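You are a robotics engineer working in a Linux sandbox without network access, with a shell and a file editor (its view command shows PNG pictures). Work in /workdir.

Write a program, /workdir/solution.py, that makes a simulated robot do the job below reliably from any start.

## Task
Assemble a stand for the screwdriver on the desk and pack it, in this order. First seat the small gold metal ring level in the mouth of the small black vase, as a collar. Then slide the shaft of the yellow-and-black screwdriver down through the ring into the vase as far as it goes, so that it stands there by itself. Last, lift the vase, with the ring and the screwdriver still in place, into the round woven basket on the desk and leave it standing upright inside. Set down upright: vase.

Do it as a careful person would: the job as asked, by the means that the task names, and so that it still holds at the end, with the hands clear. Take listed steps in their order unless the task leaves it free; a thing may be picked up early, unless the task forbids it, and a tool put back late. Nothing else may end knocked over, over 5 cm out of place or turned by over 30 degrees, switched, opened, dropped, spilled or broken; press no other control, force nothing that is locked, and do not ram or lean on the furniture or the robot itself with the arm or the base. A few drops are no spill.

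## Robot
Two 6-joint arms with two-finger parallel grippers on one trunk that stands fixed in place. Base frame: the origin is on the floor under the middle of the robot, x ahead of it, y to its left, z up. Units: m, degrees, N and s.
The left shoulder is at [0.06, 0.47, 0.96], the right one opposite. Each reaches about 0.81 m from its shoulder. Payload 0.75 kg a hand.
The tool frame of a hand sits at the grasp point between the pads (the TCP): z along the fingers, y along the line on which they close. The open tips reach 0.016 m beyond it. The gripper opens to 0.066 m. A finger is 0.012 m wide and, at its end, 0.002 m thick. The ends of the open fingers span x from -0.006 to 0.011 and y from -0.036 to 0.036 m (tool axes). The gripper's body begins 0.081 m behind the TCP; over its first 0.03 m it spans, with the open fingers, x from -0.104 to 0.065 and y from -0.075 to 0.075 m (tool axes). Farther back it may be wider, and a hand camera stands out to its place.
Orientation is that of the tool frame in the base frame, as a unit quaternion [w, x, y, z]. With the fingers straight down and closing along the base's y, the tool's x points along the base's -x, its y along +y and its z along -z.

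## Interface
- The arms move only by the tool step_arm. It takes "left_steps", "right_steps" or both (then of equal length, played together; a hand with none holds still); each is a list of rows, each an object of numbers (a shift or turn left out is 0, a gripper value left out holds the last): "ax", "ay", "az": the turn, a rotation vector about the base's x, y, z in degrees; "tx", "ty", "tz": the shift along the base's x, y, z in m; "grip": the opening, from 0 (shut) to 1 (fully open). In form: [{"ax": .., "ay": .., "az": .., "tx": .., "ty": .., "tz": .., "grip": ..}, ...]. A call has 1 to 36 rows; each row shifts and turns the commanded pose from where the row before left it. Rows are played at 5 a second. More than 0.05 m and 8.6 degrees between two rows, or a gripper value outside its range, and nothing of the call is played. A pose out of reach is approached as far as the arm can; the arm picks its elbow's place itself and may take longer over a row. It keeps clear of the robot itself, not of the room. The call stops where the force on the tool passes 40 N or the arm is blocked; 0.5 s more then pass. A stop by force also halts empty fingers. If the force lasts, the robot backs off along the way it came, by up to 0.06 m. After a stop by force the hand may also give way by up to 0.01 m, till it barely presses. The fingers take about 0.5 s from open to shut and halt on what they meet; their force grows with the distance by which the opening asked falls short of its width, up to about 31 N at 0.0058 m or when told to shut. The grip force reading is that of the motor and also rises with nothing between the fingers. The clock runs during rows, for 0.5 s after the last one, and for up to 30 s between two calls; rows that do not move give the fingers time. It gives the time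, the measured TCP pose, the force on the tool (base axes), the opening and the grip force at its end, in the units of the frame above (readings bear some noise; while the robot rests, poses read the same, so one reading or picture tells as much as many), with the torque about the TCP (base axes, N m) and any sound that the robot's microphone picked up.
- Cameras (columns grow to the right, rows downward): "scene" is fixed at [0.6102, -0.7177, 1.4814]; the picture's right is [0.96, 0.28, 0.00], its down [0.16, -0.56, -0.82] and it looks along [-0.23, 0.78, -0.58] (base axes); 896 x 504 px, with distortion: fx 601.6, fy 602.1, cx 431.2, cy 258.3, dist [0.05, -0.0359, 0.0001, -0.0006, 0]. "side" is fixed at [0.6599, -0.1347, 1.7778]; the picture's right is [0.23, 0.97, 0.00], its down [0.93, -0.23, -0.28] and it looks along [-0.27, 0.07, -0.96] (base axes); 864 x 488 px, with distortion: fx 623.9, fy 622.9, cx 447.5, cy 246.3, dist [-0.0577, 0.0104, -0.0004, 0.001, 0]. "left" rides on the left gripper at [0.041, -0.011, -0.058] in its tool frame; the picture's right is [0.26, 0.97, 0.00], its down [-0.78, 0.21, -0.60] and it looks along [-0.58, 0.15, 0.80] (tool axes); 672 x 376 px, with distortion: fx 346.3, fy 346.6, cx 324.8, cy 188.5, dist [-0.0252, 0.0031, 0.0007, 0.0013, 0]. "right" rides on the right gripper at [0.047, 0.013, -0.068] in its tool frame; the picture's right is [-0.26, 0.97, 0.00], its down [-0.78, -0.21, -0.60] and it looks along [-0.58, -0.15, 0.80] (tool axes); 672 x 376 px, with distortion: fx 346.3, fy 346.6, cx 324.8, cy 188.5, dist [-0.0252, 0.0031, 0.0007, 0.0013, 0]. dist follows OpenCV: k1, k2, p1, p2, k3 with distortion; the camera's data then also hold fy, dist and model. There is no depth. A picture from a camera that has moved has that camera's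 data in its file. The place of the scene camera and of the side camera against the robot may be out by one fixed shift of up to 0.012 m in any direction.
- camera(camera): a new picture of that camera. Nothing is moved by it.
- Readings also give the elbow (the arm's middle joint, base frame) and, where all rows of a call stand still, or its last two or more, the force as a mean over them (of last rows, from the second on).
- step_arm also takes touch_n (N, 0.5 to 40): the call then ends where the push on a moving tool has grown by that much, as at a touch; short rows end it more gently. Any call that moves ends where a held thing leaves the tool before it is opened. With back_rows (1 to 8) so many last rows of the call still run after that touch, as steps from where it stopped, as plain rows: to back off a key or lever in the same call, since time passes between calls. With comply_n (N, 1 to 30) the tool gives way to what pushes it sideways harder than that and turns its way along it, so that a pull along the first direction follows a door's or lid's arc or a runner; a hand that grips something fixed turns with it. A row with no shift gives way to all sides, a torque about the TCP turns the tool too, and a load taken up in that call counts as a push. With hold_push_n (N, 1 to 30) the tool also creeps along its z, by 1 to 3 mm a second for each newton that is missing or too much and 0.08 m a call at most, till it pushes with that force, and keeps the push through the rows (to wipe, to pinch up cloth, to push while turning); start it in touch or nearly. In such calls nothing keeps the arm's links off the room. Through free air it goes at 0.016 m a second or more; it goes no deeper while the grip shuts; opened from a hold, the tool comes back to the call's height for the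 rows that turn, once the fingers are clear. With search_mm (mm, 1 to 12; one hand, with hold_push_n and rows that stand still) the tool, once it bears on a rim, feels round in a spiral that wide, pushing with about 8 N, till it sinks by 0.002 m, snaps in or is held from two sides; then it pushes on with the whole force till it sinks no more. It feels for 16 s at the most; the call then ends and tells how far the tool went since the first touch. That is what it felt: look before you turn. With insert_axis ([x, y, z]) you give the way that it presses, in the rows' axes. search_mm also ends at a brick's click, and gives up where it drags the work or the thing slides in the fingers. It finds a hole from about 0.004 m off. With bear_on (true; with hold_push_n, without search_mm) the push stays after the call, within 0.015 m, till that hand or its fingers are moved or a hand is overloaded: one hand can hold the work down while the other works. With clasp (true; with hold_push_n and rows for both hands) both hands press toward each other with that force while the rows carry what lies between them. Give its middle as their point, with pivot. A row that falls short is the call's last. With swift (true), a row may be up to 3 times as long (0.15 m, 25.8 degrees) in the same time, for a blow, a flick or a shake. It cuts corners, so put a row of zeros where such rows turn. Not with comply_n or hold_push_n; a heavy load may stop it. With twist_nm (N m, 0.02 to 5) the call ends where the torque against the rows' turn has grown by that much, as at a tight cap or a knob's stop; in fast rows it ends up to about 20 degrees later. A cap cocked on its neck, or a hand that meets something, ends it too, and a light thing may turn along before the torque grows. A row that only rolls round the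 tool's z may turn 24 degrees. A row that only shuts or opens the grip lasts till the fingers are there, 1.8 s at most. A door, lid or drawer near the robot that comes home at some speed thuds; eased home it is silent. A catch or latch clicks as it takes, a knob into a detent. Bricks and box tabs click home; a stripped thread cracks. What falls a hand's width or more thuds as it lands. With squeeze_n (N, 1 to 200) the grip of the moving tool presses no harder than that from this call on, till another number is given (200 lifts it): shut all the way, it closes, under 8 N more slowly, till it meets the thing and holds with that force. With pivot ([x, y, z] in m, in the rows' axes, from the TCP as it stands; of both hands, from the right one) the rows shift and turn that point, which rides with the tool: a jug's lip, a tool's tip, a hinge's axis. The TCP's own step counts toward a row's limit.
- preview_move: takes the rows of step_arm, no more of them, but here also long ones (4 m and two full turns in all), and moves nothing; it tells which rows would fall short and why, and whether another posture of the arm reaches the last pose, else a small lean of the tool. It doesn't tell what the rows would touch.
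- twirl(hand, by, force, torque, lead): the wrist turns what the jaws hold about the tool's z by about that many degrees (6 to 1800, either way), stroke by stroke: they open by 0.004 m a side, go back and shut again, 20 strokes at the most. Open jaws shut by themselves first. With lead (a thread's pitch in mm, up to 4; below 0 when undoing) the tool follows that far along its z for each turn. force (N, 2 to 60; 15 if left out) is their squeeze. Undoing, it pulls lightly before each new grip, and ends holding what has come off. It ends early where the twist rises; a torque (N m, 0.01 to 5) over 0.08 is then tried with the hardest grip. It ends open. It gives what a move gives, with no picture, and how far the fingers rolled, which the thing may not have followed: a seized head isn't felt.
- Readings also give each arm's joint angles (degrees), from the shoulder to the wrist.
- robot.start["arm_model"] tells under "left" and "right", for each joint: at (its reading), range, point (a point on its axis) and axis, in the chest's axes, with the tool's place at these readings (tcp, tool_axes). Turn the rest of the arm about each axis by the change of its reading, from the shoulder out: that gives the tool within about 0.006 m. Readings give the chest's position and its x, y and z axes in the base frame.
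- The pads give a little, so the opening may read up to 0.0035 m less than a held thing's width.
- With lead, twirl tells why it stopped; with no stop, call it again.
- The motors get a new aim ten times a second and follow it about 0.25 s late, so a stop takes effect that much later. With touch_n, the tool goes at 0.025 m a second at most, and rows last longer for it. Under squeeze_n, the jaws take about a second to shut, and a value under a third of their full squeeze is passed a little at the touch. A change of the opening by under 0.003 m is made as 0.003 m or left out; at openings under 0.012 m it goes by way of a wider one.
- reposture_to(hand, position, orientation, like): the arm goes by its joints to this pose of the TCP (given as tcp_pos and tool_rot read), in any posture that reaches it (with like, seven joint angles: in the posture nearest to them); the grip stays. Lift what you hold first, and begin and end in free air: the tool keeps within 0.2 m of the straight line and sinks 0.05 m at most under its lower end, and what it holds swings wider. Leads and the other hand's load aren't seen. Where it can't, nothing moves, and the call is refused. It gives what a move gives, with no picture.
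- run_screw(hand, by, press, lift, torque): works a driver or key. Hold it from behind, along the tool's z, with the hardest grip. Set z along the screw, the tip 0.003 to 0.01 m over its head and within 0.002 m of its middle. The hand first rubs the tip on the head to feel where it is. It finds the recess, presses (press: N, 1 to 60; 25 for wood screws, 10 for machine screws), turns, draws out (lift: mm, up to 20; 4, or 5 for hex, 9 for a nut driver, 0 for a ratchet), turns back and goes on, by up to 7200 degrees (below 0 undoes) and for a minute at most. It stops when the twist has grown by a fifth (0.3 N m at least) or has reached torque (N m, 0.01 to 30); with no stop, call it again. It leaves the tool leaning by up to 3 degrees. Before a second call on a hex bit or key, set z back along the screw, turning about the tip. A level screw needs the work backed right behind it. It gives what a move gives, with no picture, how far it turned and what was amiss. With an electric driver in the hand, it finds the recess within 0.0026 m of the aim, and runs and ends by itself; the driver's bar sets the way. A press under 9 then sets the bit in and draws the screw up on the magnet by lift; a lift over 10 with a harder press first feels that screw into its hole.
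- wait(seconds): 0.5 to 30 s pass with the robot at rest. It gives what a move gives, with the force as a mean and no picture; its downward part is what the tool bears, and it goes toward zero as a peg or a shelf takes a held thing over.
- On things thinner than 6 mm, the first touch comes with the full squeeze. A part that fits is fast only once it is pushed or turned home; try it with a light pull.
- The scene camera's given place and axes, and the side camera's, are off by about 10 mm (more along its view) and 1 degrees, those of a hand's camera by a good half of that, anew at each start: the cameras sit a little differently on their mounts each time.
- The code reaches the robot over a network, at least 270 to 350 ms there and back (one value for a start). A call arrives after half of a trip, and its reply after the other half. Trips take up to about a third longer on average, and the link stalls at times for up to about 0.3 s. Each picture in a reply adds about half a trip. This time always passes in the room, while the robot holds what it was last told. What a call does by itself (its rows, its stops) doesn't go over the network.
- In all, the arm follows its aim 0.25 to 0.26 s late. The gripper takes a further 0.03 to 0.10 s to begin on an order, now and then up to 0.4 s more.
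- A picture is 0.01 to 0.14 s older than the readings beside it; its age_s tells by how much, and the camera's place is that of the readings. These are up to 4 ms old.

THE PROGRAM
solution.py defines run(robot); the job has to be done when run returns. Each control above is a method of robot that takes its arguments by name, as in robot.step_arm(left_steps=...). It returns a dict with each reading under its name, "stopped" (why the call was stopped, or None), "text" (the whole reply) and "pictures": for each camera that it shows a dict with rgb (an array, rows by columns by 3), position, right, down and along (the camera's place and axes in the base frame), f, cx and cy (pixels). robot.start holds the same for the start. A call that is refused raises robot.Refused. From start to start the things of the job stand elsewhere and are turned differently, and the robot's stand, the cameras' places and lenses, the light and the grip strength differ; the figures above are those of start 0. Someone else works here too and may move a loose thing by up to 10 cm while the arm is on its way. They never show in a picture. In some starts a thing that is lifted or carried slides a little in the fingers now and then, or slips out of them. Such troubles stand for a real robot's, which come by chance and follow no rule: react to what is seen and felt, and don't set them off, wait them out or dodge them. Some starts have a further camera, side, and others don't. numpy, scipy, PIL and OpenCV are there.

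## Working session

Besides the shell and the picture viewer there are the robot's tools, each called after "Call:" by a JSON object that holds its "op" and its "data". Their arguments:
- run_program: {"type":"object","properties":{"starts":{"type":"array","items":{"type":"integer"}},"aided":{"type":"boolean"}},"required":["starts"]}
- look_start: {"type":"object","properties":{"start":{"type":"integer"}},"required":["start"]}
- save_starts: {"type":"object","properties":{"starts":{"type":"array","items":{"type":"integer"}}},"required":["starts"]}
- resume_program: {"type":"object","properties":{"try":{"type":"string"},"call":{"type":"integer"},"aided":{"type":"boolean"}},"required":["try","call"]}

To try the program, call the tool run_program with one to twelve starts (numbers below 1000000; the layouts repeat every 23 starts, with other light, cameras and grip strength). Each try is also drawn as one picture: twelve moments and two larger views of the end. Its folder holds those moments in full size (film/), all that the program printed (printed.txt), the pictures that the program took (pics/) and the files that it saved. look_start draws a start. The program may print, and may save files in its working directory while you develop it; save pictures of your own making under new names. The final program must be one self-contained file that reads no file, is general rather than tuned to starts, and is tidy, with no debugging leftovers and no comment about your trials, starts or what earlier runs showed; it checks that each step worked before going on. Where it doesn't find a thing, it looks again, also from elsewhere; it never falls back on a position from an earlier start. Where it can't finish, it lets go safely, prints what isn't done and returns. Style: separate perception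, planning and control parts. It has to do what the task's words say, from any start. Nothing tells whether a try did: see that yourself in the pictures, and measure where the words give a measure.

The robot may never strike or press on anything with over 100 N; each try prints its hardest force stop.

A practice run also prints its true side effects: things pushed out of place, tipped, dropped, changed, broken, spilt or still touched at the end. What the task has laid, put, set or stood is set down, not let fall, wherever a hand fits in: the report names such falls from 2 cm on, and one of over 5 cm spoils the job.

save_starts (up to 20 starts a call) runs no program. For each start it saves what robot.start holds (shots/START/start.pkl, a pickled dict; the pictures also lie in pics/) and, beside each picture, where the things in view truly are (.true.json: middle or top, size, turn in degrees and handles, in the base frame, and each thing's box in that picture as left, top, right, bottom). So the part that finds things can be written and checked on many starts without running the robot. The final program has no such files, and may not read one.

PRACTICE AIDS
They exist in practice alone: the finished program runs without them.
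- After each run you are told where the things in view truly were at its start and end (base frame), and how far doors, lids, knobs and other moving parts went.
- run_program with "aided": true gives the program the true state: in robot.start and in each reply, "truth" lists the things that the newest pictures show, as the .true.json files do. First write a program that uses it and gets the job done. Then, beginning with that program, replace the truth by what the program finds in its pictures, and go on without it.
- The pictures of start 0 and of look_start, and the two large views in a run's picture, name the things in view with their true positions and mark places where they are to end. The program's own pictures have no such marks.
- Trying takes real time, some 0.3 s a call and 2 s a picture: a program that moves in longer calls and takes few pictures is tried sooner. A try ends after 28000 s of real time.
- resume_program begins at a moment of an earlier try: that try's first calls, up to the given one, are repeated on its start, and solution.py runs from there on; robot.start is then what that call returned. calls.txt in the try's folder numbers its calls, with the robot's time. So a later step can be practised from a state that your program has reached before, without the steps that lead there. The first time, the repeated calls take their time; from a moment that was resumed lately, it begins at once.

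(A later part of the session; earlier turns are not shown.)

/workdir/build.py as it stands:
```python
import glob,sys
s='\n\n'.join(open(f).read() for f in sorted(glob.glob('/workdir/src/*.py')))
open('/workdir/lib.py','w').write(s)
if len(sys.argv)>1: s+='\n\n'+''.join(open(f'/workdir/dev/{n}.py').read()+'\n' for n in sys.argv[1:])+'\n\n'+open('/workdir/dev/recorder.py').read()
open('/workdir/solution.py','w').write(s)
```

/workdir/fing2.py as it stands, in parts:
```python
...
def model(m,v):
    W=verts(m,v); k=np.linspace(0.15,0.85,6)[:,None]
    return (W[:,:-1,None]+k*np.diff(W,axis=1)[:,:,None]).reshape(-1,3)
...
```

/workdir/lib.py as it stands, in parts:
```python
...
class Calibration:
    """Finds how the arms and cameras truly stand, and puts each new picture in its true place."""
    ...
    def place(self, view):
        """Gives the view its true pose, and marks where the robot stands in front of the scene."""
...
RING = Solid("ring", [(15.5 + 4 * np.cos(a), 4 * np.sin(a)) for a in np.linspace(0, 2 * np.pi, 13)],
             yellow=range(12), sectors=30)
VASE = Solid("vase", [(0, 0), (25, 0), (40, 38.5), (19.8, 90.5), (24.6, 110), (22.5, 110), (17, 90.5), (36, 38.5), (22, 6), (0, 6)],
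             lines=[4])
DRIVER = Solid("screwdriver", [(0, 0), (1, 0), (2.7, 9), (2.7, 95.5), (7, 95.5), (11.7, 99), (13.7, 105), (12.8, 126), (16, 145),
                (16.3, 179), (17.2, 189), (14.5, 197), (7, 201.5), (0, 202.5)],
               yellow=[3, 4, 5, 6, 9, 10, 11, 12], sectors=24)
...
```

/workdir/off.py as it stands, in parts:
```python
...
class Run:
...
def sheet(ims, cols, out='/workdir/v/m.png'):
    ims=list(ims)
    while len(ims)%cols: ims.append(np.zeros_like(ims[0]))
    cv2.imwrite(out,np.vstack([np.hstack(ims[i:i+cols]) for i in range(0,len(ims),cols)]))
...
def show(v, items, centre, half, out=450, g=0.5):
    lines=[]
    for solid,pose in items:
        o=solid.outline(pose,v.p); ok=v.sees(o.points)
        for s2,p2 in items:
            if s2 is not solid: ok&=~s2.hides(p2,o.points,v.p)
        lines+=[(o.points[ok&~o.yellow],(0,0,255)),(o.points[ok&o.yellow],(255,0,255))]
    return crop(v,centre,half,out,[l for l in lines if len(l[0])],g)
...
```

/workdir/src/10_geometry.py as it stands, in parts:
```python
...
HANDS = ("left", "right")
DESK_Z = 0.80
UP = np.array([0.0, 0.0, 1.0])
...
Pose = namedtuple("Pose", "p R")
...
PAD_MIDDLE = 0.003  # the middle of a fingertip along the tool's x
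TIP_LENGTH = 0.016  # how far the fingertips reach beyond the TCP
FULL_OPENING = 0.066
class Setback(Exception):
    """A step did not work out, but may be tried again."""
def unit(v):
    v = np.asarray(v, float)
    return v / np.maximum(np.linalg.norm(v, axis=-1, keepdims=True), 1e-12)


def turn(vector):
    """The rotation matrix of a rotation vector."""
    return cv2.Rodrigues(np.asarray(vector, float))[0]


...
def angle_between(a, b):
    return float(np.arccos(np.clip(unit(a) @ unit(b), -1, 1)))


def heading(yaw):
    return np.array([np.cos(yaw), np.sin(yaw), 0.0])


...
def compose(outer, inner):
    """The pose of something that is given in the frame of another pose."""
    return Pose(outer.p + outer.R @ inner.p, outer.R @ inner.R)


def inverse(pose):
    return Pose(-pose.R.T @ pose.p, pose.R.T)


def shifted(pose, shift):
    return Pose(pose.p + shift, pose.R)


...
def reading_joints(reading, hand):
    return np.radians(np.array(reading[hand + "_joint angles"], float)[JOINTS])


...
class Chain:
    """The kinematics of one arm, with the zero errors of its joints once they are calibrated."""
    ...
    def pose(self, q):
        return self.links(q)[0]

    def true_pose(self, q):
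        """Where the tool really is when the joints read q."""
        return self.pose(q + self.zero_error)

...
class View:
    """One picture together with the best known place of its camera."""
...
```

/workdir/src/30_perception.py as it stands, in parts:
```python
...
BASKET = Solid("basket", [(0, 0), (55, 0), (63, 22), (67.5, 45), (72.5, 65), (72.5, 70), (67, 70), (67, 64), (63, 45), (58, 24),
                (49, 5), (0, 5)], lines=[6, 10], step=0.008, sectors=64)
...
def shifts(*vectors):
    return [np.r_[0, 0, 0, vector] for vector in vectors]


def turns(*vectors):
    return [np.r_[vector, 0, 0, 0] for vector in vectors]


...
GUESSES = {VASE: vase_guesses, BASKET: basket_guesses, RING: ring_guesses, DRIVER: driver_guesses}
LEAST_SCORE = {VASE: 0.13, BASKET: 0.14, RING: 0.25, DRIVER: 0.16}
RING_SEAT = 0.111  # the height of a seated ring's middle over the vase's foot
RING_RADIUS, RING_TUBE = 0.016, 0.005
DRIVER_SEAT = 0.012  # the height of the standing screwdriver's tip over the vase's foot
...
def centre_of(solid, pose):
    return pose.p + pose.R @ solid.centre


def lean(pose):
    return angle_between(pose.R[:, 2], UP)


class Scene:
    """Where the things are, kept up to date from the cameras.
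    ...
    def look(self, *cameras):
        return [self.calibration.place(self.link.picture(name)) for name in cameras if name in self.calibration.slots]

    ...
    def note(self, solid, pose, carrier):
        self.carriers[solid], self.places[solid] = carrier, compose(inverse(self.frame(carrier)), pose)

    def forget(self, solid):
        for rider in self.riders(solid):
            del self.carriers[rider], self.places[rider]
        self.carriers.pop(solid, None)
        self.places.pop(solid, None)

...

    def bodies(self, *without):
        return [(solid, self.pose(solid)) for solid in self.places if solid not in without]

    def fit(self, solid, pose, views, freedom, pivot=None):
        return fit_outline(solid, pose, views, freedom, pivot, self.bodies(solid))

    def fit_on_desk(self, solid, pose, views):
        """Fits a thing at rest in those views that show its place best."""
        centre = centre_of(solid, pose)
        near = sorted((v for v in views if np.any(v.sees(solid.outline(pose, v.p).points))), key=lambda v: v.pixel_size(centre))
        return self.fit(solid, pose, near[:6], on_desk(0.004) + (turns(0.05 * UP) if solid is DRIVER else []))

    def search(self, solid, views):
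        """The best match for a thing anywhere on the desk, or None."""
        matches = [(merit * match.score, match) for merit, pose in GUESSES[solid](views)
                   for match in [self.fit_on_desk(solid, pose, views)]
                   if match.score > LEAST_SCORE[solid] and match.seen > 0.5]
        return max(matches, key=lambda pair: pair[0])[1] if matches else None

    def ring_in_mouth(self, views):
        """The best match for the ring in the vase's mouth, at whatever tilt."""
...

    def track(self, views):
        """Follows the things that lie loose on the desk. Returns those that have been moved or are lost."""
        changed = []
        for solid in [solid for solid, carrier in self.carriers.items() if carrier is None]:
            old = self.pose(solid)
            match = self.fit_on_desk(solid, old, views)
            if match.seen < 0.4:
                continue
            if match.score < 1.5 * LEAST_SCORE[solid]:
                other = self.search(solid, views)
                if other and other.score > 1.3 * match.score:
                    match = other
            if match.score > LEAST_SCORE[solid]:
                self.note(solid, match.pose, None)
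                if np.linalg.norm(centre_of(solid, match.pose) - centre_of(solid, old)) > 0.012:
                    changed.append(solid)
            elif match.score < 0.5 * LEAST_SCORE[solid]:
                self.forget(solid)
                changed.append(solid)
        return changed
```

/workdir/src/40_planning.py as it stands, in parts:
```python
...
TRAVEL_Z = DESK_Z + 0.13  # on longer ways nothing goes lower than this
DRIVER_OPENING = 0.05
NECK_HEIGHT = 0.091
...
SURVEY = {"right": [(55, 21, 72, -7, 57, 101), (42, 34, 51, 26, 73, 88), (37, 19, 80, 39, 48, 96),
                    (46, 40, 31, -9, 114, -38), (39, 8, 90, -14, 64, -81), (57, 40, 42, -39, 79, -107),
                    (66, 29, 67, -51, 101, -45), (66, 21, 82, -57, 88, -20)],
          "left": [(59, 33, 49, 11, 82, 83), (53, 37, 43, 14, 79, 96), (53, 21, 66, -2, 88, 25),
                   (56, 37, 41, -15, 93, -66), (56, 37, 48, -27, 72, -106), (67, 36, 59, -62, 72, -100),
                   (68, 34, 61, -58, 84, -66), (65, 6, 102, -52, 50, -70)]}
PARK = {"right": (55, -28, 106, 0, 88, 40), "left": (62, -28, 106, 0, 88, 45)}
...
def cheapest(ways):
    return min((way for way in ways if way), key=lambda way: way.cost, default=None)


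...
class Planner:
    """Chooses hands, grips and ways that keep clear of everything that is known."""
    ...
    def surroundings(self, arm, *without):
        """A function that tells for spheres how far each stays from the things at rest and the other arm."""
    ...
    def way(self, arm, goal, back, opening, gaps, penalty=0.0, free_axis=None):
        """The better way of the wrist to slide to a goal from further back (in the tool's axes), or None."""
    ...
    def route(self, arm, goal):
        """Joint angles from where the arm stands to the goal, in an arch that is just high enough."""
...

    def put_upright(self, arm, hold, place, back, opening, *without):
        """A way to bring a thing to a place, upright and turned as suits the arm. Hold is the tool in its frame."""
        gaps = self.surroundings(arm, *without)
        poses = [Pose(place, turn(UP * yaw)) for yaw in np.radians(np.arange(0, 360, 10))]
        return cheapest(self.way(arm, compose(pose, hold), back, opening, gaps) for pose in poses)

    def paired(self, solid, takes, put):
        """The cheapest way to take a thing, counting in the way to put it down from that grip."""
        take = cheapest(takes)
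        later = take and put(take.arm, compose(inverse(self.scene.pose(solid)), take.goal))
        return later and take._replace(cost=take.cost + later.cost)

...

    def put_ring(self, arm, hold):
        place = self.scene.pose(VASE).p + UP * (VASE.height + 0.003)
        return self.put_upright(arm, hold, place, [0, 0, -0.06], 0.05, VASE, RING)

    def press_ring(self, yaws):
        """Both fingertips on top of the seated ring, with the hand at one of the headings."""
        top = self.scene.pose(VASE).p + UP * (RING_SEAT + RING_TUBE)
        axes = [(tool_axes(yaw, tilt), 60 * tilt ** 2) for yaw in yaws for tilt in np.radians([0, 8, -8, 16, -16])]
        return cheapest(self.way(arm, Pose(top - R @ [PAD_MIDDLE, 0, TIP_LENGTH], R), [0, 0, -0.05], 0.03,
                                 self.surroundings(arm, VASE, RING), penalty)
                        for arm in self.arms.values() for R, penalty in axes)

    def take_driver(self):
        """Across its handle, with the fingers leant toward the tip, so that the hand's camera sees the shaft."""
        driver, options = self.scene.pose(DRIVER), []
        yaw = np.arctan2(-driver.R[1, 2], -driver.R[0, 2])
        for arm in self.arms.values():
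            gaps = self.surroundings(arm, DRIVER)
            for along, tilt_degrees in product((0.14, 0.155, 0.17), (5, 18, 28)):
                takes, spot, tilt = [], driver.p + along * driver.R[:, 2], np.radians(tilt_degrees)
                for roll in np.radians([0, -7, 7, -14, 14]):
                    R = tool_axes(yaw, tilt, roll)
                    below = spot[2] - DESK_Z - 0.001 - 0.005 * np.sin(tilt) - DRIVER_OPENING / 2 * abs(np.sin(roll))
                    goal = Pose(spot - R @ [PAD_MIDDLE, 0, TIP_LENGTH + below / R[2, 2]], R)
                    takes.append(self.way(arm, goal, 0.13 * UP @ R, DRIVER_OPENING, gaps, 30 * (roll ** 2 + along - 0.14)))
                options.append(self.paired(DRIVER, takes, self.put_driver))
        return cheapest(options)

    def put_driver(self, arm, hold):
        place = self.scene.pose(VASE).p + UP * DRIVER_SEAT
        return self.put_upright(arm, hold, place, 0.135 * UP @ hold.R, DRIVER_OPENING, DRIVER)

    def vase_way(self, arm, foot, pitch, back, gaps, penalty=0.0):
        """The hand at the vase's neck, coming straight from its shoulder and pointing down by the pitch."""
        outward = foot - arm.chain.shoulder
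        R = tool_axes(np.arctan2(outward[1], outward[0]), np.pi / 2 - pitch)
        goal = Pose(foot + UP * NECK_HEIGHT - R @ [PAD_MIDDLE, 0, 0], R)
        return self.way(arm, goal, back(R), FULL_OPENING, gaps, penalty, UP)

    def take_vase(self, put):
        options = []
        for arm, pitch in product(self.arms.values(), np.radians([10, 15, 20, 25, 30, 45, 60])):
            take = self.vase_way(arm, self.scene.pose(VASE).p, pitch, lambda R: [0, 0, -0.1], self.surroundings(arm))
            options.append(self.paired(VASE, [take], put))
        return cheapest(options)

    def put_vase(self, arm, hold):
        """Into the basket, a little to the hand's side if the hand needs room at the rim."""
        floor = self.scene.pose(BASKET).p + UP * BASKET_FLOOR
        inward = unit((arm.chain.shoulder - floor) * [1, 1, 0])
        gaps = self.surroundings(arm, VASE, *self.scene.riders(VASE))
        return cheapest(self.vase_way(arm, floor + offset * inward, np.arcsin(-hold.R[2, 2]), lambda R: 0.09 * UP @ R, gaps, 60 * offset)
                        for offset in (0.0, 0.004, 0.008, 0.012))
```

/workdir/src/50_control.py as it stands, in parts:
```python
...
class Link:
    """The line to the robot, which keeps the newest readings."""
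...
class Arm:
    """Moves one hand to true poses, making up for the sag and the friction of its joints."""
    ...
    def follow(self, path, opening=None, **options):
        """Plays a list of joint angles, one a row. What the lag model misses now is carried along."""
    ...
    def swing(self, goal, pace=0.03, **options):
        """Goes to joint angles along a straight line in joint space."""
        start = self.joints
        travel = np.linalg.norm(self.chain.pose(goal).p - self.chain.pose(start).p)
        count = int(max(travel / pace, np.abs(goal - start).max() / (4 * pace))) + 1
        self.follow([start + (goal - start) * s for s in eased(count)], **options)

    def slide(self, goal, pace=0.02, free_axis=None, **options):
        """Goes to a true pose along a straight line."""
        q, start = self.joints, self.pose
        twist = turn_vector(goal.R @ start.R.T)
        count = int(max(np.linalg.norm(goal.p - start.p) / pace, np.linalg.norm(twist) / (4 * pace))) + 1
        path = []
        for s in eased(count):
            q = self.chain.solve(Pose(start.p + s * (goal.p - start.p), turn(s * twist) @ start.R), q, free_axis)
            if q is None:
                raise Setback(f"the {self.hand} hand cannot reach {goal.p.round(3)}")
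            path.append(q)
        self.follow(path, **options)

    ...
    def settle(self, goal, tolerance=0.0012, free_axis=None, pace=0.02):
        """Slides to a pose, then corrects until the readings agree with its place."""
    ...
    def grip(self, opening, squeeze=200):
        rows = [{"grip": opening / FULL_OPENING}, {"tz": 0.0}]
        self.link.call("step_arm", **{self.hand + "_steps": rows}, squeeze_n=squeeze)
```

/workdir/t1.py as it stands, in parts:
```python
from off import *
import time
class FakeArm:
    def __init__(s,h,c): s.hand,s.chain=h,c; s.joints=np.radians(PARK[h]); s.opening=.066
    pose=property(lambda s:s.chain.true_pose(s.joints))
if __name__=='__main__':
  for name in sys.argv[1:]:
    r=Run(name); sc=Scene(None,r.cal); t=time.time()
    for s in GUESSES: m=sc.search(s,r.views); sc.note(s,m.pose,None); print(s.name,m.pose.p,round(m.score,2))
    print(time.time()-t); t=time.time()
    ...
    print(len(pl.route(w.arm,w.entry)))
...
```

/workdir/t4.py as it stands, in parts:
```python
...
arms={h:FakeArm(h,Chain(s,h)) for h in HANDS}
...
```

```bash
cd /workdir && python3 - <<'E'
p='/workdir/src/40_planning.py'; s=open(p).read()
a=s.index("    def paired("); b=s.index("    def put_ring(")
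s=s[:a]+'''    def paired(self, solid, groups, put):
        """The cheapest way to take a thing, counting in the way to put it down afterwards.

        Each group lists ways that hold the thing alike.
        """
        best = None
        for take in sorted(filter(None, map(cheapest, groups)), key=lambda way: way.cost):
            if best is None or take.cost < best.cost:
                later = put(take.arm, compose(inverse(self.scene.pose(solid)), take.goal))
                best = cheapest([best, later and take._replace(cost=take.cost + later.cost)])
        return best

    def take_ring(self):
        """By its outer wall, with both fingertips level and just above the desk."""
        groups = []
        for arm, tilt in product(self.arms.values(), np.radians([0, -10, 10, -20, 20])):
            gaps = self.surroundings(arm, RING)
            pinch = np.array([PAD_MIDDLE, 0.0, TIP_LENGTH - 0.003 + 0.003 * abs(np.sin(tilt))])
            goals = [Pose(self.scene.pose(RING).p - R @ pinch, R)
                     for R in (tool_axes(yaw, tilt) for yaw in np.radians(np.arange(0, 360, 15)))]
            groups.append([self.way(arm, goal, [0, 0, -0.13], FULL_OPENING, gaps, 10 * tilt ** 2) for goal in goals])
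        return self.paired(RING, groups, self.put_ring)

'''+s[b:]
a=s.index("        driver, options = self.scene.pose(DRIVER), []"); b=s.index("    def put_driver(")
s=s[:a]+'''        driver, groups = self.scene.pose(DRIVER), []
        yaw = np.arctan2(-driver.R[1, 2], -driver.R[0, 2])
        for arm, along, tilt in product(self.arms.values(), (0.12, 0.14, 0.165), np.radians([5, 18, 28, 38])):
            gaps, spot, takes = self.surroundings(arm, DRIVER), driver.p + along * driver.R[:, 2], []
            for roll in np.radians([0, -7, 7, -14, 14]):
                R = tool_axes(yaw, tilt, roll)
                below = spot[2] - DESK_Z - 0.001 - 0.005 * np.sin(tilt) - DRIVER_OPENING / 2 * abs(np.sin(roll))
                goal = Pose(spot - R @ [PAD_MIDDLE, 0, TIP_LENGTH + below / R[2, 2]], R)
                penalty = 25 * (roll ** 2 + abs(along - 0.14)) + 3 * (tilt - 0.3) ** 2
                takes += [self.way(arm, goal, back, DRIVER_OPENING, gaps, penalty) for back in (0.12 * UP @ R, [0, 0, -0.13])]
            groups.append(takes)
        return self.paired(DRIVER, groups, self.put_driver)

'''+s[b:]
a=s.index("    def take_vase("); b=s.index("    def put_vase(")
s=s[:a]+'''    def take_vase(self, put):
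        foot = self.scene.pose(VASE).p
        groups = [[self.vase_way(arm, foot, pitch, lambda R: [0, 0, -0.1], self.surroundings(arm))]
                  for arm, pitch in product(self.arms.values(), np.radians([10, 15, 20, 25, 30, 45, 60]))]
        return self.paired(VASE, groups, put)

'''+s[b:]
s=s.replace("DRIVER_OPENING = 0.05","DRIVER_OPENING = 0.045")
open(p,'w').write(s)
E
python3 build.py; python3 t4.py | sed 's/ring.*| drv/drv/'
```

```text
0 [0.42 0.08] drv 3.0 t28 r-12 a0.143 put r 0.2 [  68   33   54  -47   53 -120] | vase r 1.0 p30 put 0.0 off 0 3s
1 [0.37 0.18] drv 0.2 t18 r0 a0.139 put r 0.3 [  73   45   41  -50   41 -125] | vase l 1.0 p30 put 0.0 off 0 3s
2 [0.37 0.13] drv 0.2 t18 r0 a0.139 put r 0.1 [  74   36   56  -62   47 -108] | vase r 1.0 p30 put 0.0 off 0 3s
3 [0.37 0.13] drv 1.0 t18 r-7 a0.140 put r 0.1 [  75   37   53  -63   51 -107] | vase r 1.0 p30 put 0.0 off 0 3s
4 [0.32 0.18] drv 1.3 t18 r-7 a0.120 put l 0.3 [ 21  15  94  62 103  64] | vase l 1.0 p30 put 0.0 off 0 4s
5 [0.32 0.18] drv 1.1 t18 r-7 a0.140 put l 0.1 [ 21  14  91  63 104  67] | vase r 1.0 p30 put 0.0 off 0 4s
6 [0.37 0.13] drv 1.7 t18 r-7 a0.120 put r 0.4 [  75   37   57  -66   49 -103] | vase r 1.0 p30 put 0.0 off 0 3s
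7 [0.37 0.18] drv 1.5 t18 r-7 a0.140 put l 0.1 [17 17 87 65 99 71] | vase r 1.0 p30 put 0.0 off 0 3s
8 [0.37 0.13] drv 3.5 t28 r-12 a0.143 put r 0.2 [  72   36   50  -43   51 -127] | vase r 1.0 p30 put 0.0 off 0 3s
9 [0.37 0.13] drv 0.9 t18 r0 a0.163 put r 0.2 [  74   36   50  -59   49 -114] | vase r 1.0 p30 put 0.0 off 0 3s
10 [0.37 0.13] drv 3.0 t28 r-12 a0.143 put r 0.2 [  72   36   50  -43   51 -127] | vase r 1.0 p30 put 0.0 off 0 3s
11 [0.37 0.13] drv 0.5 t18 r-7 a0.140 put r 0.1 [  75   37   53  -63   51 -107] | vase r 1.0 p30 put 0.0 off 0 3s
12 [0.42 0.13] drv 1.9 t18 r0 a0.119 put r 0.5 [ 49  42  50  61  45 111] | vase r 1.0 p30 put 0.0 off 0 2s
13 [0.37 0.13] drv 0.7 t18 r0 a0.163 put r 0.2 [  74   36   50  -59   49 -114] | vase r 1.0 p30 put 0.0 off 0 3s
14 [0.37 0.18] drv 1.7 t28 r-6 a0.141 put l 0.1 [19 15 84 57 97 75] | vase r 1.0 p30 put 0.0 off 0 3s
15 [0.37 0.13] drv 0.0 t18 r0 a0.139 put r 0.1 [  74   36   56  -62   47 -108] | vase r 1.0 p30 put 0.0 off 0 3s
16 [0.37 0.13] drv 0.0 t18 r0 a0.139 put r 0.1 [  74   36   56  -62   47 -108] | vase r 1.0 p30 put 0.0 off 0 3s
17 [0.32 0.18] drv 0.7 t18 r0 a0.119 put r 0.5 [  78   40   52  -60   41 -112] | vase l 1.0 p30 put 0.0 off 0 4s
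18 [0.42 0.18] drv 1.1 t18 r7 a0.140 put r 0.7 [  67   49   32  -38   38 -140] | vase l 1.0 p30 put 0.0 off 0 3s
19 [0.32 0.18] drv 0.0 t18 r0 a0.139 put r 0.2 [  78   40   48  -57   43 -117] | vase l 1.0 p30 put 0.0 off 0 3s
20 [0.37 0.08] drv 1.3 t18 r-7 a0.164 put r 0.1 [  76   32   58  -66   61 -102] | vase r 1.0 p30 put 0.0 off 0 3s
21 [0.37 0.08] drv 0.7 t18 r0 a0.163 put r 0.1 [  75   30   61  -65   57 -103] | vase r 1.0 p30 put 0.0 off 0 3s
22 [0.32 0.18] drv 1.1 t18 r-7 a0.120 put l 0.3 [ 21  15  94  62 103  64] | vase l 1.0 p30 put 0.0 off 0 4s
```

```bash
cd /workdir
python3 - <<'E'
p='/workdir/src/30_perception.py'; s=open(p).read()
s=s.replace('''    def track(self, views):''','''    def driver_in_vase(self, views):
        """The best match for the screwdriver standing in the vase, at whatever lean."""
        pivot = UP * (RING_SEAT - DRIVER_SEAT)
        seat = self.pose(VASE).p + UP * RING_SEAT
        tilts = [0 * UP] + [0.2 * heading(yaw) for yaw in np.arange(6) * np.pi / 3]
        freedom = shifts(*np.diag([0.0015, 0.0015, 0.004])) + turns([0.05, 0, 0], [0, 0.05, 0])
        return max((self.fit(DRIVER, Pose(seat - turn(tilt) @ pivot, turn(tilt)), views, freedom, pivot) for tilt in tilts),
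                   key=lambda match: match.score)

    def in_hand(self, solid, views):
        """Follows a held thing, which may have slid between the pads or pivoted on them."""
        arm = self.carriers[solid]
        x, y, z = arm.pose.R.T
        slack = 0.0015 if solid is RING else 0.004
        freedom = shifts(slack * x, 0.0005 * y, slack * z) + turns(0.08 * y) + (turns(0.015 * z) if solid is DRIVER else [])
        match = self.fit(solid, self.pose(solid), views, freedom, inverse(self.places[solid]).p)
        if match.score > LEAST_SCORE[solid]:
            self.note(solid, match.pose, arm)
        return match

    def track(self, views):''')
s=s.replace('''        best = None
        for tilt in tilts:
            match = self.fit(RING, Pose(seat, turn(tilt)), views, freedom)
            best = match if best is None or match.score > best.score else best
        return best
''','''        return max((self.fit(RING, Pose(seat, turn(tilt)), views, freedom) for tilt in tilts), key=lambda match: match.score)
''')
s=s.replace('''    def bodies(self, *without):''','''    def load(self, arm):
        """The thing in an arm's fingers, or None."""
        return next((solid for solid, carrier in self.carriers.items() if carrier is arm), None)

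    def bodies(self, *without):''')
open(p,'w').write(s)
p='/workdir/src/40_planning.py'; s=open(p).read()
s=s.replace('''    def put_upright(''','''    def upright(self, arm, place):
        """The pose of the hand, turned as little as may be, that has its load upright at a place."""
        held = self.scene.places[self.scene.load(arm)]
        axis = arm.pose.R @ held.R[:, 2]
        R = turn(unit(np.cross(axis, UP)) * angle_between(axis, UP)) @ arm.pose.R
        return Pose(place - R @ held.p, R)

    def put_upright(''')
s=s.replace("self.surroundings(arm))]\n                  for arm, pitch","self.surroundings(arm), 0.5 * (arm.hand == 'left'))]\n                  for arm, pitch")
open(p,'w').write(s)
E
cat > src/60_job.py <<'E'
# ======================================================================================
# The job
# ======================================================================================

WIDTHS = {RING: (0.036, 0.045), DRIVER: (0.02, 0.037), VASE: (0.034, 0.052)}  # openings that mean a good grip
SQUEEZE = {RING: 20, DRIVER: 200, VASE: 200}
LEVEL = np.radians(6)


def required(way, purpose):
    if way is None:
        raise Setback(f"neither hand has a way to {purpose}")
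    return way


class Job:
    """Does the three steps in their order, and looks before and after each."""

    def __init__(self, robot):
        self.link = Link(robot)
        chains = {hand: Chain(robot.start, hand) for hand in HANDS}
        self.calibration = Calibration(chains, robot.start["pictures"])
        self.arms = {hand: Arm(self.link, hand, chains[hand]) for hand in HANDS}
        self.scene = Scene(self.link, self.calibration)
        self.planner = Planner(self.arms, self.scene)

    # Getting about

    def park(self, *arms):
        for arm in arms:
            goal = np.radians(PARK[arm.hand])
            if np.abs(arm.joints - goal).max() > 0.1:
                arm.follow(self.planner.route(arm, goal))

    def enter(self, way, opening=None):
        """Clears the other arm away and brings this one to the start of its way."""
        self.park(*(arm for arm in self.arms.values() if arm is not way.arm))
        way.arm.follow(self.planner.route(way.arm, way.entry), opening)

    def survey(self):
        """Looks the desk over from many places with both hands, and then with all cameras."""
        views = []
        self.arms["left"].swing(np.radians(PARK["left"]))
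        for hand in ("right", "left"):
            for angles in SURVEY[hand]:
                self.arms[hand].swing(np.radians(angles), pace=0.04)
                views += self.scene.look(hand)
            self.arms[hand].swing(np.radians(PARK[hand]), pace=0.04)
        return views + self.scene.look(*self.calibration.slots)

    def watch(self, arm, *cameras):
        """Checks that the load is still held and that nothing has been moved. Returns the views."""
        views = self.scene.look(arm.hand, "scene", *cameras)
        load = self.scene.load(arm)
        if load:
            self.check_grip(arm, load)
            self.scene.in_hand(load, views)
        moved = self.scene.track(views)
        if moved:
            raise Setback(f"the {moved[0].name} is no longer where it was")
        return views

    def check_grip(self, arm, solid):
        least, most = WIDTHS[solid]
        if not least < arm.opening < most:
            raise Setback(f"the {solid.name} is not well held: the opening is {arm.opening:.3f} m")

    def take(self, solid, way, opening):
        """Comes closer in stages with a look at each, grips the thing and lifts it."""
        arm, hold = way.arm, compose(inverse(self.scene.pose(solid)), way.goal)
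        self.enter(way, opening)
        self.watch(arm, "side")
        for share in (0.55, 0.25):
            arm.slide(shifted(compose(self.scene.pose(solid), hold), share * way.back), free_axis=way.free_axis)
            self.watch(arm)
        arm.settle(compose(self.scene.pose(solid), hold), 0.0012 if solid is RING else 0.002, way.free_axis)
        arm.grip(0.0, SQUEEZE[solid])
        self.check_grip(arm, solid)
        pose = self.scene.pose(solid)
        aside = arm.pose.R[:, 1] * (arm.pose.R[:, 1] @ (arm.pose.p - compose(pose, hold).p))
        self.scene.note(solid, shifted(pose, aside), arm)
        arm.slide(shifted(arm.pose, 0.09 * UP if solid is VASE else way.back), free_axis=way.free_axis)
        self.watch(arm)

    def let_go(self, arm, opening, carrier, back, free_axis=None):
        """Opens the fingers and draws them straight back from the load."""
        solid = self.scene.load(arm)
        self.scene.note(solid, self.scene.pose(solid), carrier)
        arm.grip(opening)
        arm.slide(shifted(arm.pose, -back * arm.pose.R[:, 2]), free_axis=free_axis)

    # The ring

    def seat_ring(self, arm):
        way = required(self.planner.put_ring(arm, inverse(self.scene.places[RING])), "bring the ring to the vase")
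        self.enter(way)

        def aim(offset):
            return self.planner.upright(arm, self.scene.pose(VASE).p + UP * (VASE.height + 0.003) + offset)

        for offset in (0.45 * way.back, 0.007 * UP, None):
            own = self.watch(arm)[:1]
            if offset is None:
                self.scene.in_hand(RING, own)
                mouth = self.scene.fit_on_desk(VASE, self.scene.pose(VASE), own)
                if mouth.score > 2 * LEAST_SCORE[VASE]:
                    self.scene.note(VASE, mouth.pose, None)
            else:
                arm.settle(aim(offset), 0.002)
        arm.settle(aim(0.0005 * UP), 0.001)
        self.let_go(arm, 0.048, VASE, 0.05)
        self.inspect_ring(arm)

    def inspect_ring(self, arm):
        match = self.scene.ring_in_mouth(self.scene.look(arm.hand, "scene", "side"))
        if match.score < LEAST_SCORE[RING]:
            self.scene.forget(RING)
            raise Setback("the ring is not in the vase's mouth")
        self.scene.note(RING, match.pose, VASE)

    def level_ring(self):
        """Presses the ring home with both fingertips, one of them following its high side down."""
        ring = self.scene.pose(RING)
        tilt = lean(ring)
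        across = np.arctan2(ring.R[1, 2], ring.R[0, 2]) + np.pi / 2
        yaws = across + np.arange(0, 2 * np.pi, np.pi if tilt > LEVEL else np.pi / 6)
        way = required(self.planner.press_ring(yaws), "press the ring home")
        arm, hold = way.arm, compose(inverse(self.scene.pose(VASE)), way.goal)
        self.enter(way, 2 * RING_RADIUS * np.cos(tilt) - 0.002)
        self.watch(arm)

        def aim(height):
            return shifted(compose(self.scene.pose(VASE), hold), height * UP)

        arm.settle(aim(RING_RADIUS * np.sin(tilt) + 0.005))
        for angle in np.arange(tilt - 0.25, 0.15, -0.25):
            arm.slide(aim(RING_RADIUS * np.sin(angle)), pace=0.002, opening=2 * RING_RADIUS * np.cos(angle) - 0.002)
        arm.slide(aim(-0.005), pace=0.002, opening=2 * RING_RADIUS - 0.003)
        arm.slide(aim(0.03))
        self.inspect_ring(arm)

    # The screwdriver

    def stand_driver(self, arm):
        way = required(self.planner.put_driver(arm, inverse(self.scene.places[DRIVER])), "bring the screwdriver to the vase")
        self.enter(way)

        def aim(height):
            return self.planner.upright(arm, self.scene.pose(VASE).p + UP * height)

        other = next(hand for hand in HANDS if hand != arm.hand)
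        for height in (RING_SEAT + 0.02, RING_SEAT - 0.015, DRIVER_SEAT + 0.02):
            self.watch(arm, other, "side")
            arm.settle(aim(height), 0.002)
        self.watch(arm, other, "side")
        arm.slide(aim(DRIVER_SEAT - 0.002), pace=0.004)
        self.let_go(arm, 0.06, VASE, 0.07)
        match = self.scene.driver_in_vase(self.scene.look(*self.calibration.slots))
        if match.score < LEAST_SCORE[DRIVER]:
            self.scene.forget(DRIVER)
            raise Setback("the screwdriver does not stand in the vase")
        self.scene.note(DRIVER, match.pose, VASE)

    # The vase

    def pack_vase(self, arm):
        way = required(self.planner.put_vase(arm, inverse(self.scene.places[VASE])), "bring the vase to the basket")
        spot = compose(way.goal, self.scene.places[VASE]).p - self.scene.pose(BASKET).p

        def aim(height):
            return self.planner.upright(arm, self.scene.pose(BASKET).p + spot + UP * height)

        for height in (0.09, 0.02):
            arm.slide(aim(height), pace=0.015, free_axis=UP)
            self.watch(arm, "side")
        arm.settle(aim(0.008), 0.002, UP)
        arm.slide(aim(-0.003), pace=0.003, free_axis=UP)
        self.let_go(arm, FULL_OPENING, BASKET, 0.09, UP)
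E
cat > dev/common.py <<'E'
def setup(rec):
    job = Job(rec)
    views = [View(n, p, rec.start) for n, p in rec.start["pictures"].items()] + job.survey()
    job.calibration.fit(views)
    for s in GUESSES: job.scene.note(s, job.scene.search(s, views).pose, None)
    return job
def resume(rec):
    rec.start["pictures"] = dict.fromkeys(rec.start["cameras"])
    job = Job(rec); rec.start["pictures"] = {}
    cal, scene = job.calibration, job.scene; cal.values = STATE["cal"]
    for h in HANDS: cal.chains[h].zero_error = cal.values[cal.slots[h]][6:].copy()
    named = {s.name: s for s in GUESSES} | job.arms | {None: None}
    for n, c, p in STATE["snap"] or []: scene.carriers[named[n]], scene.places[named[n]] = named[c], Pose(*p)
    return job
def tr(rec, name):
    t = [v for k, v in rec.T.items() if k.endswith(name)][0]; return f"{name} {t['centre']} tilt {t['tilt']}"
def est(job, s):
    p = job.scene.pose(s); return f"{s.name[:5]} {centre_of(s, p).round(4)} {np.degrees(lean(p)):.0f}"
E
cat > dev/all.py <<'E'
def main(rec):
    job = setup(rec); pl = job.planner; n = lambda: len(rec.log) - 1
    way = pl.take_ring(); job.take(RING, way, FULL_OPENING); print(n(), way.arm.hand, 1000 * job.scene.places[RING].p)
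    job.seat_ring(way.arm); print(n(), est(job, RING), tr(rec, "ring"), tr(rec, "vase"))
    job.level_ring(); print(n(), est(job, RING), tr(rec, "ring"), tr(rec, "vase"))
    way = pl.take_driver(); job.take(DRIVER, way, DRIVER_OPENING); print(n(), way.arm.hand, way.arm.opening, est(job, DRIVER), tr(rec, "driver"))
    job.stand_driver(way.arm); print(n(), est(job, DRIVER), tr(rec, "driver"), tr(rec, "ring"), tr(rec, "vase"))
    way = pl.take_vase(pl.put_vase); job.take(VASE, way, FULL_OPENING); print(n(), way.arm.hand, way.arm.opening, est(job, VASE), tr(rec, "vase"))
    job.pack_vase(way.arm); job.park(way.arm); job.scene.look("scene", "left", "right"); print(n(), est(job, VASE), tr(rec, "vase"), tr(rec, "driver"), tr(rec, "ring"))
E
python3 - <<'E'
p='/workdir/src/50_control.py'; s=open(p).read()
s=s.replace("def slide(self, goal, pace=0.02, free_axis=None, **options):","def slide(self, goal, pace=0.02, free_axis=None, opening=None):").replace("            path.append(q)\n        self.follow(path, **options)","            path.append(q)\n        self.follow(path, opening)")
open(p,'w').write(s)
E
python3 build.py common all
```

```text
(no output)
```

Call:
{"op": "run_program", "data": {"starts": [2,4], "aided": true}}

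```text
start 2: the program ran to its end; ended at 175 s after 102 calls; force stops 0; side effects: none; picture: runs/018_start2/film.png
truly, at the start (base frame, m): throwing ring middle [0.4, 0.01, 0.805], turned 0.0 degrees; clay vase middle [0.37, 0.13, 0.855], turned 0.0 degrees; cross screwdriver middle [0.53, -0.07, 0.815], turned 0.0 degrees; coiled basket middle [0.408, -0.193, 0.835], turned 95.0 degrees; clay hen middle [0.38, 0.29, 0.848], turned -90.0 degrees; display turntable switch middle [0.486, 0.11, 0.846], turned to -0.0 degrees (shut 0.0, open 36.0); voice fader middle [0.402, -0.32, 0.85], slid to 0.0 (shut 0.0, open 0.064); display turntable plate middle [0.61, 0.18, 0.841], turned to 0.0 degrees (shut 0.0, open 360.0); display turntable middle [0.59, 0.18, 0.817], turned -90.0 degrees; keys fader middle [0.402, -0.376, 0.85], slid to 0.0 (shut 0.0, open 0.064); voice bass knob middle [0.51, -0.32, 0.85], turned to 130.0 degrees (shut 0.0, open 260.0); tape fader middle [0.402, -0.432, 0.85], slid to 0.0 (shut 0.0, open 0.064); voice treble knob middle [0.562, -0.32, 0.85], turned to 130.0 degrees (shut 0.0, open 260.0); keys bass knob middle [0.51, -0.376, 0.85], turned to 130.0 degrees (shut 0.0, open 260.0)
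truly, at the end (base frame, m): throwing ring middle [0.37, 0.13, 0.908], turned 0.0 degrees; clay vase middle [0.37, 0.13, 0.855], turned 0.0 degrees; cross screwdriver middle [0.53, -0.07, 0.815], turned 0.0 degrees; coiled basket middle [0.408, -0.193, 0.835], turned 95.0 degrees; display turntable switch middle [0.486, 0.11, 0.846], turned to -0.0 degrees (shut 0.0, open 36.0); voice bass knob middle [0.51, -0.32, 0.85], turned to 130.0 degrees (shut 0.0, open 260.0); voice treble knob middle [0.562, -0.32, 0.85], turned to 130.0 degrees (shut 0.0, open 260.0); voice fader middle [0.402, -0.32, 0.85], slid to 0.0 (shut 0.0, open 0.064); display turntable middle [0.59, 0.18, 0.817], turned -90.0 degrees; display turntable plate middle [0.61, 0.18, 0.841], turned to 0.0 degrees (shut 0.0, open 360.0); voice gain knob middle [0.614, -0.32, 0.85], turned to 0.0 degrees (shut 0.0, open 260.0); keys bass knob middle [0.51, -0.376, 0.85], turned to 130.0 degrees (shut 0.0, open 260.0); keys treble knob middle [0.562, -0.376, 0.85], turned to 130.0 degrees (shut 0.0, open 260.0); keys fader middle [0.402, -0.376, 0.85], slid to 0.0 (shut 0.0, open 0.064); video camera middle [0.79, -0.148, 0.884], turned 0.0 degrees; keys gain knob middle [0.614, -0.376, 0.85], turned to 0.0 degrees (shut 0.0, open 260.0)
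truly, parts that move: display turntable switch turns from 0 (shut) to 36 (open) degrees: -0 at the start, -0 to -0 on the way, -0 at the end; voice fader slides from 0 (shut) to 64 (open) mm: 0 at the start, 0 to 0 on the way, 0 at the end; display turntable plate turns from 0 (shut) to 360 (open) degrees: 0 at the start, 0 to 0 on the way, 0 at the end; keys fader slides from 0 (shut) to 64 (open) mm: 0 at the start, 0 to 0 on the way, 0 at the end; voice bass knob turns from 0 (shut) to 260 (open) degrees: 130 at the start, 130 to 130 on the way, 130 at the end; tape fader slides from 0 (shut) to 64 (open) mm: 0 at the start, 0 to 0 on the way, 0 at the end; voice treble knob turns from 0 (shut) to 260 (open) degrees: 130 at the start, 130 to 130 on the way, 130 at the end; keys bass knob turns from 0 (shut) to 260 (open) degrees: 130 at the start, 130 to 130 on the way, 130 at the end
57 left [ 1.976  -0.2312 12.5487]
80 ring [0.3714 0.1299 0.9099] 9 ring [0.371, 0.13, 0.909] tilt 10 vase [0.37, 0.13, 0.855] tilt 0
91 ring [0.3707 0.1298 0.9092] 4 ring [0.37, 0.13, 0.908] tilt 1 vase [0.37, 0.13, 0.855] tilt 0
Traceback (most recent call last):
  File "solution.py", line 1396, in run
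    try: main(rec)
         ~~~~^^^^^
  File "solution.py", line 1365, in main
    way = pl.take_driver(); job.take(DRIVER, way, DRIVER_OPENING); print(n(), way.arm.hand, way.arm.opening, est(job, DRIVER), tr(rec, "driver"))
                            ~~~~~~~~^^^^^^^^^^^^^^^^^^^^^^^^^^^^^
  File "solution.py", line 1235, in take
    self.watch(arm)
    ~~~~~~~~~~^^^^^
  File "solution.py", line 1220, in watch
    raise Setback(f"the {moved[0].name} is no longer where it was")
<run_path>.Setback: the vase is no longer where it was

start 4: the program ran to its end; ended at 254 s after 166 calls; force stops 0; side effects: none; picture: runs/018_start4/film.png
truly, at the start (base frame, m): throwing ring middle [0.35, 0.06, 0.805], turned 0.0 degrees; clay vase middle [0.32, 0.18, 0.855], turned 0.0 degrees; cross screwdriver middle [0.48, -0.02, 0.815], turned 0.0 degrees; coiled basket middle [0.379, -0.135, 0.835], turned -174.0 degrees; display turntable switch middle [0.436, 0.16, 0.846], turned to -0.0 degrees (shut 0.0, open 36.0); clay hen middle [0.33, 0.34, 0.848], turned -90.0 degrees; voice fader middle [0.352, -0.27, 0.85], slid to 0.0 (shut 0.0, open 0.064); voice bass knob middle [0.46, -0.27, 0.85], turned to 130.0 degrees (shut 0.0, open 260.0); keys fader middle [0.352, -0.326, 0.85], slid to 0.0 (shut 0.0, open 0.064); display turntable plate middle [0.56, 0.23, 0.841], turned to 0.0 degrees (shut 0.0, open 360.0); display turntable middle [0.54, 0.23, 0.817], turned -90.0 degrees; voice treble knob middle [0.512, -0.27, 0.85], turned to 130.0 degrees (shut 0.0, open 260.0); keys bass knob middle [0.46, -0.326, 0.85], turned to 130.0 degrees (shut 0.0, open 260.0); tape fader middle [0.352, -0.382, 0.85], slid to 0.0 (shut 0.0, open 0.064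); voice gain knob middle [0.564, -0.27, 0.85], turned to 0.0 degrees (shut 0.0, open 260.0); keys treble knob middle [0.512, -0.326, 0.85], turned to 130.0 degrees (shut 0.0, open 260.0)
truly, at the end (base frame, m): throwing ring middle [0.381, -0.133, 0.915], turned -12.0 degrees; clay vase middle [0.381, -0.133, 0.86], turned -20.0 degrees; cross screwdriver middle [0.383, -0.128, 0.916], turned 109.0 degrees; coiled basket middle [0.379, -0.135, 0.835], turned -174.0 degrees; voice fader middle [0.352, -0.27, 0.85], slid to 0.0 (shut 0.0, open 0.064); keys fader middle [0.352, -0.326, 0.85], slid to 0.0 (shut 0.0, open 0.064); tape fader middle [0.352, -0.382, 0.85], slid to 0.0 (shut 0.0, open 0.064); clay hen middle [0.33, 0.34, 0.848], turned -90.0 degrees; main fader middle [0.352, -0.438, 0.85], slid to 0.0 (shut 0.0, open 0.064); voice bass knob middle [0.46, -0.27, 0.85], turned to 130.0 degrees (shut 0.0, open 260.0); keys bass knob middle [0.46, -0.326, 0.85], turned to 130.0 degrees (shut 0.0, open 260.0); display turntable switch middle [0.436, 0.16, 0.846], turned to -0.0 degrees (shut 0.0, open 36.0); tape bass knob middle [0.46, -0.382, 0.85], turned to 130.0 degrees (shut 0.0, open 260.0); record button middle [0.36, -0.495, 0.844], slid to -0.0 (shut 0.0, open 0.003); sound mixer middle [0.46, -0.38, 0.946], turned -90.0 degrees; voice treble knob middle [0.512, -0.27, 0.85], turned to 130.0 degrees (shut 0.0, open 260.0)
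truly, parts that move: display turntable switch turns from 0 (shut) to 36 (open) degrees: -0 at the start, -0 to -0 on the way, -0 at the end; voice fader slides from 0 (shut) to 64 (open) mm: 0 at the start, 0 to 0 on the way, 0 at the end; voice bass knob turns from 0 (shut) to 260 (open) degrees: 130 at the start, 130 to 130 on the way, 130 at the end; keys fader slides from 0 (shut) to 64 (open) mm: 0 at the start, 0 to 0 on the way, 0 at the end; display turntable plate turns from 0 (shut) to 360 (open) degrees: 0 at the start, 0 to 0 on the way, 0 at the end; voice treble knob turns from 0 (shut) to 260 (open) degrees: 130 at the start, 130 to 130 on the way, 130 at the end; keys bass knob turns from 0 (shut) to 260 (open) degrees: 130 at the start, 130 to 130 on the way, 130 at the end; tape fader slides from 0 (shut) to 64 (open) mm: 0 at the start, 0 to 0 on the way, 0 at the end
59 left [ 4.8298  1.1549 12.9041]
80 ring [0.3183 0.1793 0.9121] 4 ring [0.32, 0.18, 0.911] tilt 6 vase [0.32, 0.18, 0.855] tilt 0
92 ring [0.3186 0.1795 0.9112] 5 ring [0.32, 0.18, 0.91] tilt 1 vase [0.32, 0.18, 0.855] tilt 0
107 left 0.0246 screw [ 0.4335 -0.0056  0.9341] 86 driver [0.439, -0.005, 0.938] tilt 3
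134 screw [0.3167 0.1791 0.9167] 9 driver [0.32, 0.185, 0.911] tilt 87 ring [0.32, 0.18, 0.91] tilt 1 vase [0.32, 0.18, 0.855] tilt 0
150 right 0.0426 vase [0.3206 0.1791 0.9354] 1 vase [0.32, 0.178, 0.935] tilt 1
166 vase [ 0.377  -0.136   0.8592] 0 vase [0.381, -0.133, 0.86] tilt 0 driver [0.383, -0.128, 0.916] tilt 88 ring [0.381, -0.133, 0.915] tilt 1
```

View /workdir/runs/018_start4/film.png

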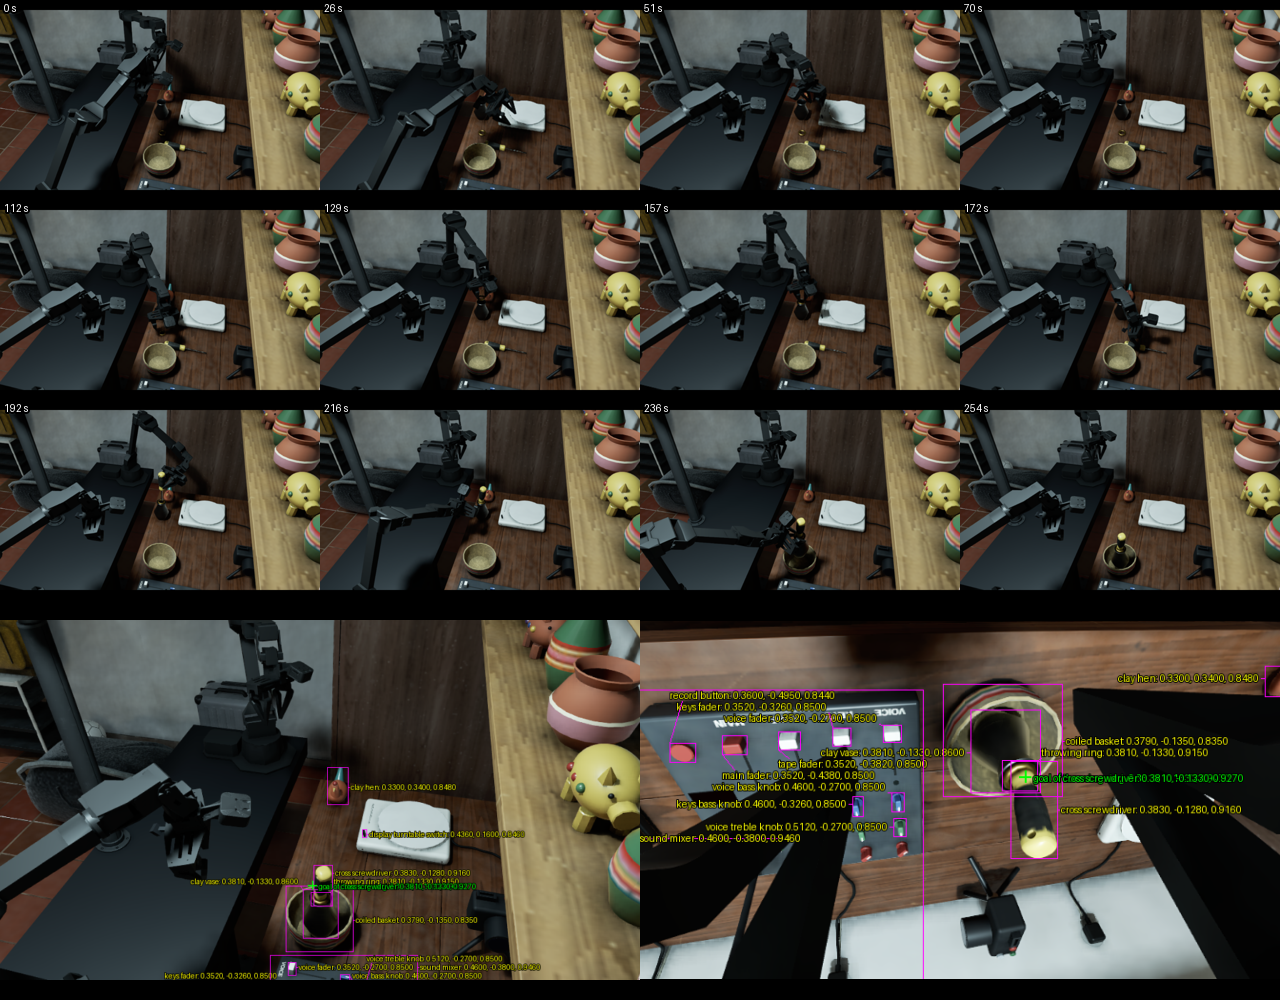

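```bash
cd /workdir && cat >> off.py <<'E'
class SnapArm:
    def __init__(s,h,c,q,op=.066): s.hand,s.chain,s.joints,s.opening=h,c,q,op
    pose=property(lambda s:s.chain.true_pose(s.joints))
def scene_at(r,i):
    "the scene as known after call i"
    v=[v for v in r.views if v.i<=i][-1]; sc=Scene(None,r.cal)
    rd=[x[2] for x in r.log[:i+1] if 'left_tcp_pos' in x[2]][-1]
    sc.arms={h:SnapArm(h,r.chains[h],reading_joints(rd,h),rd[h+'_gripper_width']) for h in HANDS}
    named={s.name:s for s in GUESSES}|sc.arms|{None:None}
    for n,c,p in r.notes['snap'][i]: sc.carriers[named[n]],sc.places[named[n]]=named[c],Pose(*p)
    return sc
def groups(r):
    "lists of consecutive pictures"
    G=[]
    for v in r.views:
        if G and v.i-G[-1][-1].i<=1: G[-1].append(v)
        else: G.append([v])
    return G
E
cat > t3.py <<'E'
from off import *
r=Run('018_start4'); ims=[]
for g in groups(r):
    if g[0].i in range(122,136):
        sc=scene_at(r,g[-1].i)
        ims+=[show(v,sc.bodies(BASKET),sc.pose(VASE).p+UP*.125,0.09,420) for v in g]
sheet(ims,4)
E
python3 t3.py
```

```text
(no output)
```

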